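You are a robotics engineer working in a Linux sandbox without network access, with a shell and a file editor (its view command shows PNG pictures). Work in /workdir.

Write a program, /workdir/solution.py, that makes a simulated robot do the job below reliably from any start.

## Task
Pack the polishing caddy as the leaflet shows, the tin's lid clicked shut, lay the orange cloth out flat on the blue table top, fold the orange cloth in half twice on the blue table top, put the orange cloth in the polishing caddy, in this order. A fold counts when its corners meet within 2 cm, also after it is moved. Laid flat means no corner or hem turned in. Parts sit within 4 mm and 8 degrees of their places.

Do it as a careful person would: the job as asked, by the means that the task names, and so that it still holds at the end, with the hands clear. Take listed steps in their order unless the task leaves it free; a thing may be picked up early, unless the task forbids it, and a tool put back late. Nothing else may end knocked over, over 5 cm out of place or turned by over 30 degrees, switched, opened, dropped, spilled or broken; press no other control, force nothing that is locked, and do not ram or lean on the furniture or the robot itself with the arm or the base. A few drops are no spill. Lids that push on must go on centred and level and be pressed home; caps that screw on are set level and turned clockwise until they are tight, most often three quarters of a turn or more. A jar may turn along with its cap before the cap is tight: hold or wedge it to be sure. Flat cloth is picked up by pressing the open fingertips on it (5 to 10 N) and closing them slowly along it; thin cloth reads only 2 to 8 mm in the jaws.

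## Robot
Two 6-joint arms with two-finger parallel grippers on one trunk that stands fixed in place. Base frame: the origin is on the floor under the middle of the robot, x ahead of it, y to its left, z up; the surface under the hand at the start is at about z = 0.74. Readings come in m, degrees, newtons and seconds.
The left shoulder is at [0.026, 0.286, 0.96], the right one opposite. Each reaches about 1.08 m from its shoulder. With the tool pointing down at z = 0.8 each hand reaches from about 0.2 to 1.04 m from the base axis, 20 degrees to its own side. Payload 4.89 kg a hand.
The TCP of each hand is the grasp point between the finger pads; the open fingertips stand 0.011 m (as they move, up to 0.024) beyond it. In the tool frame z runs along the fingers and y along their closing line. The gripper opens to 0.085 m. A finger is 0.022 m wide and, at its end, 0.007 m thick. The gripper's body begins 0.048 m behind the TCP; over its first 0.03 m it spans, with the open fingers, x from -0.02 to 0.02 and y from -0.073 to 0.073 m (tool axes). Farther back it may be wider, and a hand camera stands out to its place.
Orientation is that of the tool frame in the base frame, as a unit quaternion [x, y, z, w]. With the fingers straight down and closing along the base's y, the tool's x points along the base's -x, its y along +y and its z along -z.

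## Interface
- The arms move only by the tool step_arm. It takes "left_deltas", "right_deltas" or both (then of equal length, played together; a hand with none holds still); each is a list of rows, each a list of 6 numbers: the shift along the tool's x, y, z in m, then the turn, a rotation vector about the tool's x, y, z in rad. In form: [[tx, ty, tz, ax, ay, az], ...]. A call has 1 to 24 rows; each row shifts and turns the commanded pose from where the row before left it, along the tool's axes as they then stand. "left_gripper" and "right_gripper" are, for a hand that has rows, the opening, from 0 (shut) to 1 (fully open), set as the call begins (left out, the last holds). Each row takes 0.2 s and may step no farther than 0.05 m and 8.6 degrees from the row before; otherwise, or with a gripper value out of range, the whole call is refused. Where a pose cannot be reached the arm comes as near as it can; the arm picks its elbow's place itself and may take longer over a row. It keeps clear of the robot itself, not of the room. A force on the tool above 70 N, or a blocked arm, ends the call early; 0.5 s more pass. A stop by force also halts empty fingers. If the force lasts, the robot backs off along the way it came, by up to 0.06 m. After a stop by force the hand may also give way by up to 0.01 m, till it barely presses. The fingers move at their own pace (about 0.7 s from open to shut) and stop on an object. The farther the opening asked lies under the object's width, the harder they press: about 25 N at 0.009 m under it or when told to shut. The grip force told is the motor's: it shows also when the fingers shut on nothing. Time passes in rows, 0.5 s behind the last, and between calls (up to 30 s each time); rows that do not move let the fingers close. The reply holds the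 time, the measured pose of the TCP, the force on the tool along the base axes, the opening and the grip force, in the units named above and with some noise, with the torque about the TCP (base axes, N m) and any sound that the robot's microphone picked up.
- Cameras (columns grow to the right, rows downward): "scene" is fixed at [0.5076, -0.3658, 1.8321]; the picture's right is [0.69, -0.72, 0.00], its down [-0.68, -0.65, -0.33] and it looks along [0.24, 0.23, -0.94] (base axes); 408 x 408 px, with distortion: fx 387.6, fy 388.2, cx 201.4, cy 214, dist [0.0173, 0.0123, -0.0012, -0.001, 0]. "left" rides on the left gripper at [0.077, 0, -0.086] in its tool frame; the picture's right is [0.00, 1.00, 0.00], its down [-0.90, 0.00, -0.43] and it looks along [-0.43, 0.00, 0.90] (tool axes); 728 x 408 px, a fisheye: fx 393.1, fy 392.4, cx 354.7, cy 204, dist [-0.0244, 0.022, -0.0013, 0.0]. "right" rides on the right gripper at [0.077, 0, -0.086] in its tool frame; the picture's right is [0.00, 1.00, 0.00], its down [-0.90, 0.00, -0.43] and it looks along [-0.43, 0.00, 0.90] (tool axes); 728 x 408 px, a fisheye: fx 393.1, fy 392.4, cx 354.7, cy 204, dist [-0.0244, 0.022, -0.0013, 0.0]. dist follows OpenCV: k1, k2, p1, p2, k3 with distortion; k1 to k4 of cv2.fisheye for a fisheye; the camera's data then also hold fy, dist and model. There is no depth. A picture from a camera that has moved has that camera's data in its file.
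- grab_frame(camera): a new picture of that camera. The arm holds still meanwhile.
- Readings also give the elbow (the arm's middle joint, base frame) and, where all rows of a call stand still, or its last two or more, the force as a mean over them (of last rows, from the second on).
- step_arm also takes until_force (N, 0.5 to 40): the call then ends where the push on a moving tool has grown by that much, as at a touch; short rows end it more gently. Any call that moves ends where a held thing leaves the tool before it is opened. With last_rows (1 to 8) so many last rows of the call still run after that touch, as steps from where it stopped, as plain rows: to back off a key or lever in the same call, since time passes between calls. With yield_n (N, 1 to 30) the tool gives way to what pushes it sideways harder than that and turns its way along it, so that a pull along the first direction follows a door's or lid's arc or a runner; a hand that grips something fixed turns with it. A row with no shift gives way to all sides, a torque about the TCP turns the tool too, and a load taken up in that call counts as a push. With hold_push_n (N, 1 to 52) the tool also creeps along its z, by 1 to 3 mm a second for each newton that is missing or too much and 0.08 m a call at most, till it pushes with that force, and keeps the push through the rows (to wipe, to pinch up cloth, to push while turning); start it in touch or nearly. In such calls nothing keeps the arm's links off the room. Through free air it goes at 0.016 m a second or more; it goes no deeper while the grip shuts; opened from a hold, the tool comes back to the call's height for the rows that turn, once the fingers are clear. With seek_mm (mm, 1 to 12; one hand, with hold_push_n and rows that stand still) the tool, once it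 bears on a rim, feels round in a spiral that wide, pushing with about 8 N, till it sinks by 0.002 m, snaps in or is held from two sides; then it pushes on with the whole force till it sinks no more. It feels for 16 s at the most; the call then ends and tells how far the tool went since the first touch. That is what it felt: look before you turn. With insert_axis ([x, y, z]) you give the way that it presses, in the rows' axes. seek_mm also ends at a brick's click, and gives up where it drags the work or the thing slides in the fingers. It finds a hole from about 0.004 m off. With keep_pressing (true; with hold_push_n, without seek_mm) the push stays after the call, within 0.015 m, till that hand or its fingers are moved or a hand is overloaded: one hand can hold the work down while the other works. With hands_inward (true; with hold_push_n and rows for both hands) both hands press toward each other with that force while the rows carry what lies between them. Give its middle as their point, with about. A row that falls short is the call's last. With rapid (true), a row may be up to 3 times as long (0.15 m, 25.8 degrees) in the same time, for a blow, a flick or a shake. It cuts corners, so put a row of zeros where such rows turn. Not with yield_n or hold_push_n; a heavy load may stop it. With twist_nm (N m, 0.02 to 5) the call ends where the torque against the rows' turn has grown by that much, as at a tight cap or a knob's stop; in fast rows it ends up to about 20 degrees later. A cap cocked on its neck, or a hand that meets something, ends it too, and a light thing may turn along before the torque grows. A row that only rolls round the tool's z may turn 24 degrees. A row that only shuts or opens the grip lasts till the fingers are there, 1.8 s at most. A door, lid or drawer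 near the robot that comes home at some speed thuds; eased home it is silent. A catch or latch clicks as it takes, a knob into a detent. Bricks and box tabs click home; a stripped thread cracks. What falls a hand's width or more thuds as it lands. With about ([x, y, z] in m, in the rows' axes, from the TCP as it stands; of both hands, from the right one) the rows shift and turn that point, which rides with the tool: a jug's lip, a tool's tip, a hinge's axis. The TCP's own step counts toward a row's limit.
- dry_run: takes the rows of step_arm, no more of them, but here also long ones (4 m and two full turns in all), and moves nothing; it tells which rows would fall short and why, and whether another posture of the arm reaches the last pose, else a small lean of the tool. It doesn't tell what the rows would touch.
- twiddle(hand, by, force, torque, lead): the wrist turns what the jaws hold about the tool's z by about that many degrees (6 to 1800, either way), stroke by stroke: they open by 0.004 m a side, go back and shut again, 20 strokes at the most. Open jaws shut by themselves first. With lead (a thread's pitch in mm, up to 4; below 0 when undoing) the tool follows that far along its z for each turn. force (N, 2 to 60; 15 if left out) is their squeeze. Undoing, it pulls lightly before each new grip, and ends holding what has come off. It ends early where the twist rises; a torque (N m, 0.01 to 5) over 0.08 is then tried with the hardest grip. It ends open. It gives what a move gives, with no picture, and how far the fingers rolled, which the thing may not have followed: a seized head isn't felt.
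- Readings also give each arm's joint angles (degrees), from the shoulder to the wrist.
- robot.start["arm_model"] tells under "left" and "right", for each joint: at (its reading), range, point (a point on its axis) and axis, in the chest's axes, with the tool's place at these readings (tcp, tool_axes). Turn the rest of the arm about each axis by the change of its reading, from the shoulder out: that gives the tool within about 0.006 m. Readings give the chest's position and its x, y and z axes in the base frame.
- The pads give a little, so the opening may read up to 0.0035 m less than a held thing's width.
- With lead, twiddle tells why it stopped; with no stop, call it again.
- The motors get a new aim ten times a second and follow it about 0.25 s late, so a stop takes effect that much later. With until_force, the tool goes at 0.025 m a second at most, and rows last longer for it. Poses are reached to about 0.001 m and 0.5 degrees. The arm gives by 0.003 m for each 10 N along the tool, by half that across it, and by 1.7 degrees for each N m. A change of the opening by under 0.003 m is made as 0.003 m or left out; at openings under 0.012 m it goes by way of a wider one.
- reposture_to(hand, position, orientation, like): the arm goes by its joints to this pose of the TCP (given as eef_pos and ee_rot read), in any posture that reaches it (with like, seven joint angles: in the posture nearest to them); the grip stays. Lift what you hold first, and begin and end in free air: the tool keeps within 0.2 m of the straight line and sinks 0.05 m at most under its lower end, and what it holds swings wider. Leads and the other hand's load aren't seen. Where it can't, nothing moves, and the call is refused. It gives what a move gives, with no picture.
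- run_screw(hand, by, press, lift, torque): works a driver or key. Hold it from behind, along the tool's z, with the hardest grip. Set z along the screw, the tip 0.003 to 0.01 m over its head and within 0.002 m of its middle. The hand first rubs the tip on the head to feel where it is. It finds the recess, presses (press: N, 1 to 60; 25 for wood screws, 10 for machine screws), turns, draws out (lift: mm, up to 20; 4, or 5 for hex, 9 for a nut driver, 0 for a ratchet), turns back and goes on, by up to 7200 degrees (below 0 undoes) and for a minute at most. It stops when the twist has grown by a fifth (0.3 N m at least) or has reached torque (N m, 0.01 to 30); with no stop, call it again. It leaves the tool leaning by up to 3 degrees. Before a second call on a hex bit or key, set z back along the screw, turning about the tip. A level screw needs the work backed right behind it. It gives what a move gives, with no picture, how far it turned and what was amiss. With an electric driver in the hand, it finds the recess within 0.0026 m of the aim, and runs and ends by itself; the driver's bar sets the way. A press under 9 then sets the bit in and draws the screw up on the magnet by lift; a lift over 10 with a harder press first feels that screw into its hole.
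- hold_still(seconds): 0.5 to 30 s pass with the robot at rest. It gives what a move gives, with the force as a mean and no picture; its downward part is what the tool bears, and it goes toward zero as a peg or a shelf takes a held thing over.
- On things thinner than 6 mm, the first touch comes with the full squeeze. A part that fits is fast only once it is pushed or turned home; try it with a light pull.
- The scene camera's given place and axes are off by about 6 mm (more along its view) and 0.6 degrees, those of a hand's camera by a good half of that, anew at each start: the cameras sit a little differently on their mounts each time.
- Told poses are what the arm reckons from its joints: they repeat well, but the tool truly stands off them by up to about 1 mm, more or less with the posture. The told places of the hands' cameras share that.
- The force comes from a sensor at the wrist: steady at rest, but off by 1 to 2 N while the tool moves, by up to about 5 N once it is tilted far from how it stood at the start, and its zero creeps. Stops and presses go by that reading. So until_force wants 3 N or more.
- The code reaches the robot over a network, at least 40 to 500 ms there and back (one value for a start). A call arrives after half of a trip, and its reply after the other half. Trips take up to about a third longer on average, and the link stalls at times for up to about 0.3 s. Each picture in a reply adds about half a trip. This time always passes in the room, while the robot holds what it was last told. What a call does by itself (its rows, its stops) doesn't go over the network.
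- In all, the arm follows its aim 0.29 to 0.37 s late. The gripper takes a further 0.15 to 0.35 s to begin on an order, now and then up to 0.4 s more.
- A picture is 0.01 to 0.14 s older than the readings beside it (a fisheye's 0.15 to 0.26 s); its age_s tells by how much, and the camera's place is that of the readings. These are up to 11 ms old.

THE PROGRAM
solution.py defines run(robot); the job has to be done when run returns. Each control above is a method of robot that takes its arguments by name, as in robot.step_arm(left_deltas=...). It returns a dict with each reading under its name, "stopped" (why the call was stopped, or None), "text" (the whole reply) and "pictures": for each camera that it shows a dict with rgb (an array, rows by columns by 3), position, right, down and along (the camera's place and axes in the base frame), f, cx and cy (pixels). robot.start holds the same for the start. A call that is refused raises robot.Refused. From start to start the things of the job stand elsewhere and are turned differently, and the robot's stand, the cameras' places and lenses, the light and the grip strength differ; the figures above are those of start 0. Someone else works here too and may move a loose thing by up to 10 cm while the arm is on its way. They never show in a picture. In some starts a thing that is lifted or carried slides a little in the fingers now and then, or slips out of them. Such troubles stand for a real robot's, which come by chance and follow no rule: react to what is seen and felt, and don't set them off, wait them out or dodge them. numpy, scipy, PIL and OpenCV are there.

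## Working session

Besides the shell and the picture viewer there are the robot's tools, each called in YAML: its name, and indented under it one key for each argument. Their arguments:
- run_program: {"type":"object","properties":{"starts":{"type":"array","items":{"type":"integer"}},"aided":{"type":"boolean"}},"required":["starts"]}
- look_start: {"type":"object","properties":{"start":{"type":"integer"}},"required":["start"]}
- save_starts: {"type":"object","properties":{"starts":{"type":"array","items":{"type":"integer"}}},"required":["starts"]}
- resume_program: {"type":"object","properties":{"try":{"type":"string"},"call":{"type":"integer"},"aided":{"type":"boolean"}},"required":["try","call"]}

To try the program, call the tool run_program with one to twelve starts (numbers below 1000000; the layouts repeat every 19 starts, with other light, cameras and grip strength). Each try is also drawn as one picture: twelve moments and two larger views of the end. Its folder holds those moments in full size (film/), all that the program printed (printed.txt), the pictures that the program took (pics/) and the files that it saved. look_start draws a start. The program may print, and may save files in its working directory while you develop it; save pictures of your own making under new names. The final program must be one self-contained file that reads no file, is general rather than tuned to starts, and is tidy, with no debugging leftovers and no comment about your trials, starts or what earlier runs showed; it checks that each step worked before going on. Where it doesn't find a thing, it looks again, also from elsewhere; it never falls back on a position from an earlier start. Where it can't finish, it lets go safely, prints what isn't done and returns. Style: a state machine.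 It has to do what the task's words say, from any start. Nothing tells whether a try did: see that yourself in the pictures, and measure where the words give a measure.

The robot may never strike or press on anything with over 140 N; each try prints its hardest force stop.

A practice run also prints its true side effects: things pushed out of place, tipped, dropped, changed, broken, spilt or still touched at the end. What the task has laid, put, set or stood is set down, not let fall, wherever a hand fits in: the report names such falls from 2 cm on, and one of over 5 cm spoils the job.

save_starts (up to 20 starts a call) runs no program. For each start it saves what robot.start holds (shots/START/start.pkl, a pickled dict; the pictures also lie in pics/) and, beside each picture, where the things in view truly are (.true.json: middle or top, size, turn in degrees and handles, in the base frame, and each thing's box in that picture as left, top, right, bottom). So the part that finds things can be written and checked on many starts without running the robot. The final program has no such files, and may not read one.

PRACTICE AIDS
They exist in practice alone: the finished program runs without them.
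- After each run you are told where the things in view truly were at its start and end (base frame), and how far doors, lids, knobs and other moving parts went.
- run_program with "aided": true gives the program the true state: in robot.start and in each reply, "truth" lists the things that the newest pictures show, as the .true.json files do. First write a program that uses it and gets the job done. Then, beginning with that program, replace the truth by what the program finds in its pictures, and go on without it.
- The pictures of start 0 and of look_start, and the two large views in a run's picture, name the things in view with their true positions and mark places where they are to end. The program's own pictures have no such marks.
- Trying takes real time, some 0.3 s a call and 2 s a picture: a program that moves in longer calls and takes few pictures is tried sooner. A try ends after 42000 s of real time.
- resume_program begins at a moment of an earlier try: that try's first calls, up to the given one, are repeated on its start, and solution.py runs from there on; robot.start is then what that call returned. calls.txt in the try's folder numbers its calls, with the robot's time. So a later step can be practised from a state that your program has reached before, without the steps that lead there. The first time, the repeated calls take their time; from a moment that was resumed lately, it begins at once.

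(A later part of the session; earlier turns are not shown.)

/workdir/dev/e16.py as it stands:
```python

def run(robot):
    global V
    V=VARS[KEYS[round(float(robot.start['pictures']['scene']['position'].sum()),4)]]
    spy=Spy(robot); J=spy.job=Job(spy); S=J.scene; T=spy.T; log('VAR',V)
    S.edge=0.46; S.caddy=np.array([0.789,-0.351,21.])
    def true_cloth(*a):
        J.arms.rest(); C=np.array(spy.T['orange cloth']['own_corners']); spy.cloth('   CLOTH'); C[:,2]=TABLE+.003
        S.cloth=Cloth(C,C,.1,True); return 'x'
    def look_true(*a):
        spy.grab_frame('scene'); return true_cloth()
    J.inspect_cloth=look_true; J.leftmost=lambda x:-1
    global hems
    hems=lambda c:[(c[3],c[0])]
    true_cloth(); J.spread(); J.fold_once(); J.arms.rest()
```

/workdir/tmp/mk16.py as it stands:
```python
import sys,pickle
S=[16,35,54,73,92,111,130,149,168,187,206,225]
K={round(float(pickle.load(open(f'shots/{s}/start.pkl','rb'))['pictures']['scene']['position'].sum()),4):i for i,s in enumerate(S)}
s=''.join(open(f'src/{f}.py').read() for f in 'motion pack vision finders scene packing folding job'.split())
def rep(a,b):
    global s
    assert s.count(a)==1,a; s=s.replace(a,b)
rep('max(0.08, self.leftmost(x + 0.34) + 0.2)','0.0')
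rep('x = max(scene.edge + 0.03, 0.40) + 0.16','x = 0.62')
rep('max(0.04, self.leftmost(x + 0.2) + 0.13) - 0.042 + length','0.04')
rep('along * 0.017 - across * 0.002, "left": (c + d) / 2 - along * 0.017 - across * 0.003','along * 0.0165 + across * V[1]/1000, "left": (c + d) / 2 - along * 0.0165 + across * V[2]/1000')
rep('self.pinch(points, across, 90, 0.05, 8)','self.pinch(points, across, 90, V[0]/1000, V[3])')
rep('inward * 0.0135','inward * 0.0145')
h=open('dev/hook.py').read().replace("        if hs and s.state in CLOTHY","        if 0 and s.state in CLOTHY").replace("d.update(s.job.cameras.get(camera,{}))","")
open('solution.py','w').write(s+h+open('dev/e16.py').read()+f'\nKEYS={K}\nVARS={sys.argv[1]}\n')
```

run_program:
  starts: [16,35,54,73,92,111,130,149,168,187,206,225]
  aided: true

```text
start 16: the program ran to its end; ended at 69 s after 34 calls; force stops 0; side effects: none; picture: runs/031_start16/film.png
truly, at the start (base frame, m): polishing caddy middle [0.789, -0.351, 0.755], turned 21.0 degrees; wax tin middle [0.74, 0.288, 0.757], turned -71.0 degrees; polish bottle middle [0.84, 0.263, 0.788], turned -67.0 degrees; tire shine bottle middle [0.956, 0.225, 0.783], turned 150.0 degrees; glass cleaner bottle middle [0.62, 0.373, 0.778], turned 99.0 degrees; wax tin lid middle [0.595, 0.231, 0.746], turned -145.0 degrees; orange cloth middle [0.658, 0.021, 0.743], its own corners [[0.52, 0.133, 0.741], [0.546, -0.173, 0.747], [0.639, 0.113, 0.742], [0.827, 0.153, 0.741]], 64% lying open; blue table top top [0.86, -0.02, 0.74], turned -90.0 degrees; polishing caddy top [0.801, -0.383, 0.744], turned 21.0 degrees
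truly, at the end (base frame, m): polishing caddy middle [0.789, -0.351, 0.755], turned 21.0 degrees; wax tin middle [0.74, 0.288, 0.757], turned -71.0 degrees; polish bottle middle [0.84, 0.263, 0.788], turned -67.0 degrees; tire shine bottle middle [0.956, 0.225, 0.783], turned 150.0 degrees; glass cleaner bottle middle [0.62, 0.373, 0.778], turned 99.0 degrees; wax tin lid middle [0.595, 0.231, 0.746], turned -145.0 degrees; orange cloth middle [0.625, -0.016, 0.742], its own corners [[0.451, -0.07, 0.743], [0.475, -0.108, 0.745], [0.792, -0.086, 0.741], [0.768, -0.092, 0.743]], 54% lying open; blue table top top [0.86, -0.02, 0.74], turned -90.0 degrees; polishing caddy top [0.801, -0.383, 0.744], turned 21.0 degrees

start 35: the program ran to its end; ended at 72 s after 34 calls; force stops 0; side effects: none; picture: runs/031_start35/film.png
truly, at the start (base frame, m): polishing caddy middle [0.789, -0.351, 0.755], turned 21.0 degrees; wax tin middle [0.74, 0.288, 0.757], turned -71.0 degrees; polish bottle middle [0.84, 0.263, 0.788], turned -67.0 degrees; tire shine bottle middle [0.956, 0.225, 0.783], turned 150.0 degrees; glass cleaner bottle middle [0.62, 0.373, 0.778], turned 99.0 degrees; wax tin lid middle [0.595, 0.231, 0.746], turned -145.0 degrees; orange cloth middle [0.658, 0.021, 0.743], its own corners [[0.52, 0.133, 0.741], [0.546, -0.173, 0.747], [0.639, 0.113, 0.742], [0.827, 0.153, 0.741]], 64% lying open; blue table top top [0.86, -0.02, 0.74], turned -90.0 degrees; polishing caddy top [0.801, -0.383, 0.744], turned 21.0 degrees
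truly, at the end (base frame, m): polishing caddy middle [0.789, -0.351, 0.755], turned 21.0 degrees; wax tin middle [0.74, 0.288, 0.757], turned -71.0 degrees; polish bottle middle [0.84, 0.263, 0.788], turned -67.0 degrees; tire shine bottle middle [0.956, 0.225, 0.783], turned 150.0 degrees; glass cleaner bottle middle [0.62, 0.373, 0.778], turned 99.0 degrees; wax tin lid middle [0.595, 0.231, 0.746], turned -145.0 degrees; orange cloth middle [0.626, -0.015, 0.742], its own corners [[0.452, -0.073, 0.743], [0.478, -0.111, 0.745], [0.796, -0.078, 0.741], [0.77, -0.087, 0.743]], 55% lying open; blue table top top [0.86, -0.02, 0.74], turned -90.0 degrees; polishing caddy top [0.801, -0.383, 0.744], turned 21.0 degrees

start 54: the program ran to its end; ended at 68 s after 34 calls; force stops 0; side effects: none; picture: runs/031_start54/film.png
truly, at the start (base frame, m): polishing caddy middle [0.788, -0.352, 0.755], turned 21.0 degrees; wax tin middle [0.74, 0.288, 0.757], turned -71.0 degrees; polish bottle middle [0.84, 0.262, 0.788], turned -67.0 degrees; tire shine bottle middle [0.957, 0.225, 0.783], turned 150.0 degrees; glass cleaner bottle middle [0.621, 0.373, 0.778], turned 99.0 degrees; wax tin lid middle [0.595, 0.231, 0.746], turned -145.0 degrees; orange cloth middle [0.658, 0.02, 0.743], its own corners [[0.52, 0.133, 0.741], [0.546, -0.174, 0.747], [0.639, 0.113, 0.742], [0.828, 0.153, 0.741]], 64% lying open; blue table top top [0.86, -0.02, 0.74], turned -90.0 degrees; polishing caddy top [0.801, -0.383, 0.744], turned 21.0 degrees
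truly, at the end (base frame, m): polishing caddy middle [0.788, -0.352, 0.755], turned 21.0 degrees; wax tin middle [0.74, 0.288, 0.757], turned -71.0 degrees; polish bottle middle [0.84, 0.262, 0.788], turned -67.0 degrees; tire shine bottle middle [0.957, 0.225, 0.783], turned 150.0 degrees; glass cleaner bottle middle [0.621, 0.373, 0.778], turned 99.0 degrees; wax tin lid middle [0.595, 0.231, 0.746], turned -145.0 degrees; orange cloth middle [0.628, -0.014, 0.742], its own corners [[0.457, -0.074, 0.743], [0.479, -0.111, 0.745], [0.796, -0.081, 0.741], [0.773, -0.081, 0.741]], 56% lying open; blue table top top [0.86, -0.02, 0.74], turned -90.0 degrees; polishing caddy top [0.801, -0.383, 0.744], turned 21.0 degrees

start 73: the program ran to its end; ended at 62 s after 34 calls; force stops 0; side effects: none; picture: runs/031_start73/film.png
truly, at the start (base frame, m): polishing caddy middle [0.788, -0.352, 0.755], turned 21.0 degrees; wax tin middle [0.74, 0.288, 0.757], turned -71.0 degrees; polish bottle middle [0.84, 0.262, 0.788], turned -67.0 degrees; tire shine bottle middle [0.957, 0.225, 0.783], turned 150.0 degrees; glass cleaner bottle middle [0.621, 0.373, 0.778], turned 99.0 degrees; wax tin lid middle [0.595, 0.231, 0.746], turned -145.0 degrees; orange cloth middle [0.658, 0.02, 0.743], its own corners [[0.52, 0.133, 0.741], [0.546, -0.174, 0.747], [0.639, 0.113, 0.742], [0.828, 0.153, 0.741]], 64% lying open; blue table top top [0.86, -0.02, 0.74], turned -90.0 degrees; polishing caddy top [0.801, -0.383, 0.744], turned 21.0 degrees
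truly, at the end (base frame, m): polishing caddy middle [0.788, -0.352, 0.755], turned 21.0 degrees; wax tin middle [0.74, 0.288, 0.757], turned -71.0 degrees; polish bottle middle [0.84, 0.262, 0.788], turned -67.0 degrees; tire shine bottle middle [0.957, 0.225, 0.783], turned 150.0 degrees; glass cleaner bottle middle [0.621, 0.373, 0.778], turned 99.0 degrees; wax tin lid middle [0.595, 0.231, 0.746], turned -145.0 degrees; orange cloth middle [0.626, -0.017, 0.742], its own corners [[0.453, -0.074, 0.742], [0.477, -0.115, 0.741], [0.795, -0.083, 0.741], [0.769, -0.088, 0.742]], 55% lying open; blue table top top [0.86, -0.02, 0.74], turned -90.0 degrees; polishing caddy top [0.801, -0.383, 0.744], turned 21.0 degrees

start 92: the program ran to its end; ended at 69 s after 34 calls; force stops 0; side effects: none; picture: runs/031_start92/film.png
truly, at the start (base frame, m): polishing caddy middle [0.789, -0.351, 0.755], turned 21.0 degrees; wax tin middle [0.74, 0.288, 0.757], turned -71.0 degrees; polish bottle middle [0.84, 0.263, 0.788], turned -67.0 degrees; tire shine bottle middle [0.956, 0.225, 0.783], turned 150.0 degrees; glass cleaner bottle middle [0.62, 0.373, 0.778], turned 99.0 degrees; wax tin lid middle [0.595, 0.231, 0.746], turned -145.0 degrees; orange cloth middle [0.658, 0.021, 0.743], its own corners [[0.52, 0.133, 0.741], [0.546, -0.173, 0.747], [0.639, 0.113, 0.742], [0.827, 0.153, 0.741]], 64% lying open; blue table top top [0.86, -0.02, 0.74], turned -90.0 degrees; polishing caddy top [0.801, -0.383, 0.744], turned 21.0 degrees
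truly, at the end (base frame, m): polishing caddy middle [0.789, -0.351, 0.755], turned 21.0 degrees; wax tin middle [0.74, 0.288, 0.757], turned -71.0 degrees; polish bottle middle [0.84, 0.263, 0.788], turned -67.0 degrees; tire shine bottle middle [0.956, 0.225, 0.783], turned 150.0 degrees; glass cleaner bottle middle [0.62, 0.373, 0.778], turned 99.0 degrees; wax tin lid middle [0.595, 0.231, 0.746], turned -145.0 degrees; orange cloth middle [0.629, -0.02, 0.742], its own corners [[0.456, -0.08, 0.743], [0.481, -0.119, 0.744], [0.799, -0.085, 0.741], [0.773, -0.09, 0.741]], 56% lying open; blue table top top [0.86, -0.02, 0.74], turned -90.0 degrees; polishing caddy top [0.801, -0.383, 0.744], turned 21.0 degrees

start 111: the program ran to its end; ended at 62 s after 34 calls; force stops 0; side effects: none; picture: runs/031_start111/film.png
truly, at the start (base frame, m): polishing caddy middle [0.789, -0.351, 0.755], turned 21.0 degrees; wax tin middle [0.74, 0.288, 0.757], turned -71.0 degrees; polish bottle middle [0.84, 0.263, 0.788], turned -67.0 degrees; tire shine bottle middle [0.956, 0.225, 0.783], turned 150.0 degrees; glass cleaner bottle middle [0.62, 0.373, 0.778], turned 99.0 degrees; wax tin lid middle [0.595, 0.231, 0.746], turned -145.0 degrees; orange cloth middle [0.658, 0.021, 0.743], its own corners [[0.52, 0.133, 0.741], [0.546, -0.173, 0.747], [0.639, 0.113, 0.742], [0.827, 0.153, 0.741]], 64% lying open; blue table top top [0.86, -0.02, 0.74], turned -90.0 degrees; polishing caddy top [0.801, -0.383, 0.744], turned 21.0 degrees
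truly, at the end (base frame, m): polishing caddy middle [0.789, -0.351, 0.755], turned 21.0 degrees; wax tin middle [0.74, 0.288, 0.757], turned -71.0 degrees; polish bottle middle [0.84, 0.263, 0.788], turned -67.0 degrees; tire shine bottle middle [0.956, 0.225, 0.783], turned 150.0 degrees; glass cleaner bottle middle [0.62, 0.373, 0.778], turned 99.0 degrees; wax tin lid middle [0.595, 0.231, 0.746], turned -145.0 degrees; orange cloth middle [0.623, -0.023, 0.742], its own corners [[0.461, -0.095, 0.741], [0.461, -0.099, 0.742], [0.782, -0.098, 0.743], [0.777, -0.091, 0.741]], 51% lying open; blue table top top [0.86, -0.02, 0.74], turned -90.0 degrees; polishing caddy top [0.801, -0.383, 0.744], turned 21.0 degrees

start 130: the program ran to its end; ended at 71 s after 34 calls; force stops 0; side effects: none; picture: runs/031_start130/film.png
truly, at the start (base frame, m): polishing caddy middle [0.788, -0.352, 0.755], turned 21.0 degrees; wax tin middle [0.74, 0.288, 0.757], turned -71.0 degrees; polish bottle middle [0.84, 0.262, 0.788], turned -67.0 degrees; tire shine bottle middle [0.957, 0.225, 0.783], turned 150.0 degrees; glass cleaner bottle middle [0.621, 0.373, 0.778], turned 99.0 degrees; wax tin lid middle [0.595, 0.231, 0.746], turned -145.0 degrees; orange cloth middle [0.658, 0.02, 0.743], its own corners [[0.52, 0.133, 0.741], [0.546, -0.174, 0.747], [0.639, 0.113, 0.742], [0.828, 0.153, 0.741]], 64% lying open; blue table top top [0.86, -0.02, 0.74], turned -90.0 degrees; polishing caddy top [0.801, -0.383, 0.744], turned 21.0 degrees
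truly, at the end (base frame, m): polishing caddy middle [0.788, -0.352, 0.755], turned 21.0 degrees; wax tin middle [0.74, 0.288, 0.757], turned -71.0 degrees; polish bottle middle [0.84, 0.262, 0.788], turned -67.0 degrees; tire shine bottle middle [0.957, 0.225, 0.783], turned 150.0 degrees; glass cleaner bottle middle [0.621, 0.373, 0.778], turned 99.0 degrees; wax tin lid middle [0.595, 0.231, 0.746], turned -145.0 degrees; orange cloth middle [0.623, -0.027, 0.742], its own corners [[0.461, -0.101, 0.741], [0.461, -0.103, 0.742], [0.781, -0.101, 0.743], [0.778, -0.092, 0.741]], 53% lying open; blue table top top [0.86, -0.02, 0.74], turned -90.0 degrees; polishing caddy top [0.801, -0.383, 0.744], turned 21.0 degrees

start 149: the program ran to its end; ended at 60 s after 34 calls; force stops 0; side effects: none; picture: runs/031_start149/film.png
truly, at the start (base frame, m): polishing caddy middle [0.788, -0.352, 0.755], turned 21.0 degrees; wax tin middle [0.74, 0.288, 0.757], turned -71.0 degrees; polish bottle middle [0.84, 0.262, 0.788], turned -67.0 degrees; tire shine bottle middle [0.957, 0.225, 0.783], turned 150.0 degrees; glass cleaner bottle middle [0.621, 0.373, 0.778], turned 99.0 degrees; wax tin lid middle [0.595, 0.231, 0.746], turned -145.0 degrees; orange cloth middle [0.658, 0.02, 0.743], its own corners [[0.52, 0.133, 0.741], [0.546, -0.174, 0.747], [0.639, 0.113, 0.742], [0.828, 0.153, 0.741]], 64% lying open; blue table top top [0.86, -0.02, 0.74], turned -90.0 degrees; polishing caddy top [0.801, -0.383, 0.744], turned 21.0 degrees
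truly, at the end (base frame, m): polishing caddy middle [0.701, -0.386, 0.755], turned 22.0 degrees; wax tin middle [0.74, 0.288, 0.757], turned -71.0 degrees; polish bottle middle [0.84, 0.262, 0.788], turned -67.0 degrees; tire shine bottle middle [0.957, 0.225, 0.783], turned 150.0 degrees; glass cleaner bottle middle [0.621, 0.373, 0.778], turned 99.0 degrees; wax tin lid middle [0.595, 0.231, 0.746], turned -145.0 degrees; orange cloth middle [0.622, -0.018, 0.742], its own corners [[0.458, -0.089, 0.741], [0.459, -0.092, 0.745], [0.778, -0.098, 0.742], [0.775, -0.086, 0.741]], 52% lying open; blue table top top [0.86, -0.02, 0.74], turned -90.0 degrees; polishing caddy top [0.713, -0.418, 0.744], turned 22.0 degrees

start 168: the program ran to its end; ended at 70 s after 34 calls; force stops 0; side effects: none; picture: runs/031_start168/film.png
truly, at the start (base frame, m): polishing caddy middle [0.788, -0.352, 0.755], turned 21.0 degrees; wax tin middle [0.74, 0.288, 0.757], turned -71.0 degrees; polish bottle middle [0.84, 0.262, 0.788], turned -67.0 degrees; tire shine bottle middle [0.957, 0.225, 0.783], turned 150.0 degrees; glass cleaner bottle middle [0.621, 0.373, 0.778], turned 99.0 degrees; wax tin lid middle [0.595, 0.231, 0.746], turned -145.0 degrees; orange cloth middle [0.658, 0.02, 0.743], its own corners [[0.52, 0.133, 0.741], [0.546, -0.174, 0.747], [0.639, 0.113, 0.742], [0.828, 0.153, 0.741]], 64% lying open; blue table top top [0.86, -0.02, 0.74], turned -90.0 degrees; polishing caddy top [0.801, -0.383, 0.744], turned 21.0 degrees
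truly, at the end (base frame, m): polishing caddy middle [0.788, -0.352, 0.755], turned 21.0 degrees; wax tin middle [0.74, 0.288, 0.757], turned -71.0 degrees; polish bottle middle [0.84, 0.262, 0.788], turned -67.0 degrees; tire shine bottle middle [0.957, 0.225, 0.783], turned 150.0 degrees; glass cleaner bottle middle [0.621, 0.373, 0.778], turned 99.0 degrees; wax tin lid middle [0.595, 0.231, 0.746], turned -145.0 degrees; orange cloth middle [0.633, -0.019, 0.742], its own corners [[0.474, -0.096, 0.741], [0.47, -0.101, 0.742], [0.79, -0.096, 0.741], [0.792, -0.078, 0.742]], 53% lying open; blue table top top [0.86, -0.02, 0.74], turned -90.0 degrees; polishing caddy top [0.801, -0.383, 0.744], turned 21.0 degrees

start 187: the program ran to its end; ended at 63 s after 34 calls; force stops 0; side effects: none; picture: runs/031_start187/film.png
truly, at the start (base frame, m): polishing caddy middle [0.788, -0.352, 0.755], turned 21.0 degrees; wax tin middle [0.74, 0.288, 0.757], turned -71.0 degrees; polish bottle middle [0.84, 0.262, 0.788], turned -67.0 degrees; tire shine bottle middle [0.957, 0.225, 0.783], turned 150.0 degrees; glass cleaner bottle middle [0.621, 0.373, 0.778], turned 99.0 degrees; wax tin lid middle [0.595, 0.231, 0.746], turned -145.0 degrees; orange cloth middle [0.658, 0.02, 0.743], its own corners [[0.52, 0.133, 0.741], [0.546, -0.174, 0.747], [0.639, 0.113, 0.742], [0.828, 0.153, 0.741]], 64% lying open; blue table top top [0.86, -0.02, 0.74], turned -90.0 degrees; polishing caddy top [0.801, -0.383, 0.744], turned 21.0 degrees
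truly, at the end (base frame, m): polishing caddy middle [0.788, -0.352, 0.755], turned 21.0 degrees; wax tin middle [0.74, 0.288, 0.757], turned -71.0 degrees; polish bottle middle [0.84, 0.262, 0.788], turned -67.0 degrees; tire shine bottle middle [0.957, 0.225, 0.783], turned 150.0 degrees; glass cleaner bottle middle [0.621, 0.373, 0.778], turned 99.0 degrees; wax tin lid middle [0.595, 0.231, 0.746], turned -145.0 degrees; orange cloth middle [0.63, -0.015, 0.743], its own corners [[0.491, -0.114, 0.747], [0.46, -0.086, 0.741], [0.779, -0.091, 0.741], [0.762, -0.05, 0.751]], 52% lying open; polishing caddy top [0.801, -0.383, 0.744], turned 21.0 degrees

start 206: the program ran to its end; ended at 71 s after 34 calls; force stops 0; side effects: none; picture: runs/031_start206/film.png
truly, at the start (base frame, m): polishing caddy middle [0.789, -0.351, 0.755], turned 21.0 degrees; wax tin middle [0.74, 0.288, 0.757], turned -71.0 degrees; polish bottle middle [0.84, 0.263, 0.788], turned -67.0 degrees; tire shine bottle middle [0.956, 0.225, 0.783], turned 150.0 degrees; glass cleaner bottle middle [0.62, 0.373, 0.778], turned 99.0 degrees; wax tin lid middle [0.595, 0.231, 0.746], turned -145.0 degrees; orange cloth middle [0.658, 0.021, 0.743], its own corners [[0.52, 0.133, 0.741], [0.546, -0.173, 0.747], [0.639, 0.113, 0.742], [0.827, 0.153, 0.741]], 64% lying open; blue table top top [0.86, -0.02, 0.74], turned -90.0 degrees; polishing caddy top [0.801, -0.383, 0.744], turned 21.0 degrees
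truly, at the end (base frame, m): polishing caddy middle [0.789, -0.351, 0.755], turned 21.0 degrees; wax tin middle [0.74, 0.288, 0.757], turned -71.0 degrees; polish bottle middle [0.84, 0.263, 0.788], turned -67.0 degrees; tire shine bottle middle [0.956, 0.225, 0.783], turned 150.0 degrees; glass cleaner bottle middle [0.62, 0.373, 0.778], turned 99.0 degrees; wax tin lid middle [0.595, 0.231, 0.746], turned -145.0 degrees; orange cloth middle [0.628, -0.016, 0.742], its own corners [[0.487, -0.119, 0.748], [0.461, -0.089, 0.741], [0.778, -0.091, 0.741], [0.797, -0.059, 0.745]], 54% lying open; blue table top top [0.86, -0.02, 0.74], turned -90.0 degrees; polishing caddy top [0.801, -0.383, 0.744], turned 21.0 degrees

start 225: the program ran to its end; ended at 59 s after 34 calls; force stops 0; side effects: none; picture: runs/031_start225/film.png
truly, at the start (base frame, m): polishing caddy middle [0.788, -0.352, 0.755], turned 21.0 degrees; wax tin middle [0.74, 0.288, 0.757], turned -71.0 degrees; polish bottle middle [0.84, 0.262, 0.788], turned -67.0 degrees; tire shine bottle middle [0.957, 0.225, 0.783], turned 150.0 degrees; glass cleaner bottle middle [0.621, 0.373, 0.778], turned 99.0 degrees; wax tin lid middle [0.595, 0.231, 0.746], turned -145.0 degrees; orange cloth middle [0.658, 0.02, 0.743], its own corners [[0.52, 0.133, 0.741], [0.546, -0.174, 0.747], [0.639, 0.113, 0.742], [0.828, 0.153, 0.741]], 64% lying open; blue table top top [0.86, -0.02, 0.74], turned -90.0 degrees; polishing caddy top [0.801, -0.383, 0.744], turned 21.0 degrees
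truly, at the end (base frame, m): polishing caddy middle [0.788, -0.352, 0.755], turned 21.0 degrees; wax tin middle [0.74, 0.288, 0.757], turned -71.0 degrees; polish bottle middle [0.84, 0.262, 0.788], turned -67.0 degrees; tire shine bottle middle [0.957, 0.225, 0.783], turned 150.0 degrees; glass cleaner bottle middle [0.621, 0.373, 0.778], turned 99.0 degrees; wax tin lid middle [0.595, 0.231, 0.746], turned -145.0 degrees; orange cloth middle [0.623, -0.023, 0.742], its own corners [[0.46, -0.098, 0.741], [0.461, -0.099, 0.742], [0.78, -0.1, 0.744], [0.777, -0.092, 0.742]], 51% lying open; blue table top top [0.86, -0.02, 0.74], turned -90.0 degrees; polishing caddy top [0.801, -0.383, 0.744], turned 21.0 degrees
```

```bash
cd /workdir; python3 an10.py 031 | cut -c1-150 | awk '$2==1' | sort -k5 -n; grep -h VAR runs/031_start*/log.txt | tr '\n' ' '
```

```text
031/16 1 | R  -9.9 16.0 w4.1,2.8 F 8.7 | L   3.6 16.5 w11.6,11.2 F 9.7 | 309 308 [1 5 1 3] | [ 24 -38] [24  6] own 0
031/35 1 | R  -8.4 16.3 w3.9,2.9 F 8.8 | L   1.6 15.8 w11.2,11.2 F 9.0 | 310 308 [1 5 1 2] | [ 26 -38] [26  9] own 0
031/54 1 | R  -6.6 16.1 w2.4,2.4 F10.3 | L   0.8 16.7 w10.4,10.4 F 9.4 | 310 307 [1 5 1 2] | [ 22 -37] [23  0] own 0
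031/73 1 | R  -4.8 16.8 w3.7,2.7 F 6.7 | L  -1.3 17.0 w11.9,11.9 F 8.9 | 311 308 [1 5 1 2] | [ 24 -41] [26  5] own 0
031/92 1 | R  -4.0 16.3 w6.8,2.4 F 9.0 | L  -2.5 16.7 w11.6,11.2 F 9.5 | 311 307 [1 5 1 3] | [ 25 -39] [26  5] own 0
031/225 1 | R  -2.4 16.3 w3.2,2.8 F10.6 | L  -4.0 16.6 w3.6,2.4 F 8.6 | 309 309 [1 1 1 1] | [ 1 -1] [ 3 -8] own 0
031/111 1 | R  -2.3 16.8 w2.3,2.3 F 8.6 | L  -4.5 17.1 w2.9,2.9 F 9.1 | 309 308 [1 5 1 2] | [ 0 -4] [ 5 -7] own 0
031/130 1 | R  -1.4 16.6 w2.4,2.4 F 8.6 | L  -5.4 16.5 w2.8,2.8 F11.5 | 308 308 [1 5 1 2] | [ 0 -2] [ 3 -9] own 0
031/149 1 | R  -0.6 16.9 w2.3,2.0 F 8.6 | L  -7.0 17.0 w2.7,2.7 F 9.2 | 309 309 [1 5 1 2] | [ 1 -3] [  3 -12] own 0
031/168 1 | R   0.7 16.6 w4.4,2.5 F10.5 | L  -8.0 16.1 w12.0,11.6 F10.3 | 310 309 [1 5 1 1] | [-4 -5] [ -2 -18] own 0
031/187 1 | R   2.5 15.7 w2.4,2.4 F 9.2 | L -10.0 16.2 w2.9,2.9 F10.5 | 310 306 [1 5 1 3] | [-31  28] [ 17 -41] own 0
031/206 1 | R   5.1 16.2 w7.3,2.8 F10.6 | L -11.4 17.0 w24.1,12.3 F 9.2 | 310 308 [1 5 1 2] | [-26  30] [-19 -32] own 0
VAR (55, -3, -4.5, 8) VAR (55, -2, -6, 8) VAR (55, -0.5, -7.5, 8) VAR (55, -10, 3, 8) VAR (55, 1, -9, 8) VAR (55, 2.5, -10.5, 8) VAR (55, 4, -12, 8) VAR (50, -3.2, -4.2, 8) VAR (55, -8.5, 1.5, 8) VAR (55, -7, 0, 8) VAR (55, -5.5, -1.5, 8) VAR (55, -4, -3, 8) 
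```

```bash
cd /workdir; ls; ls src; wc -l src/*; grep -n "across" src/folding.py
```

```text
__pycache__
an.py
an10.py
an11.py
an12.py
an2.py
an3.py
an4.py
an5.py
an6.py
an7.py
an8.py
an9.py
build.sh
dev
mk.py
mont.py
pics
runs
shots
show.sh
solution.py
src
start0
sum.sh
tmp
tools_sheet.py
tools_tab.py
cloth0.py
finders.py
folding.py
job.py
motion.py
pack.py
packing.py
scene.py
vision.py
   32 src/cloth0.py
  178 src/finders.py
  381 src/folding.py
   84 src/job.py
  274 src/motion.py
   36 src/pack.py
  360 src/packing.py
  155 src/scene.py
  286 src/vision.py
 1786 total
73:    across = np.cross(Z, along)
76:        beyond, inset = (start - goal) @ along + CLOTH + 0.008, (start - corner) @ across - 0.004 * (side > 0)
77:        end = at(goal - along * beyond + across * inset, TABLE + 0.014)
267:        across = np.cross(along, Z)
268:        points = {"right": (a + b) / 2 + along * 0.017 - across * 0.002, "left": (c + d) / 2 - along * 0.017 - across * 0.003}
269:        pinches, angle = self.pinch(points, across, 90, 0.05, 8), -heading(along)
```

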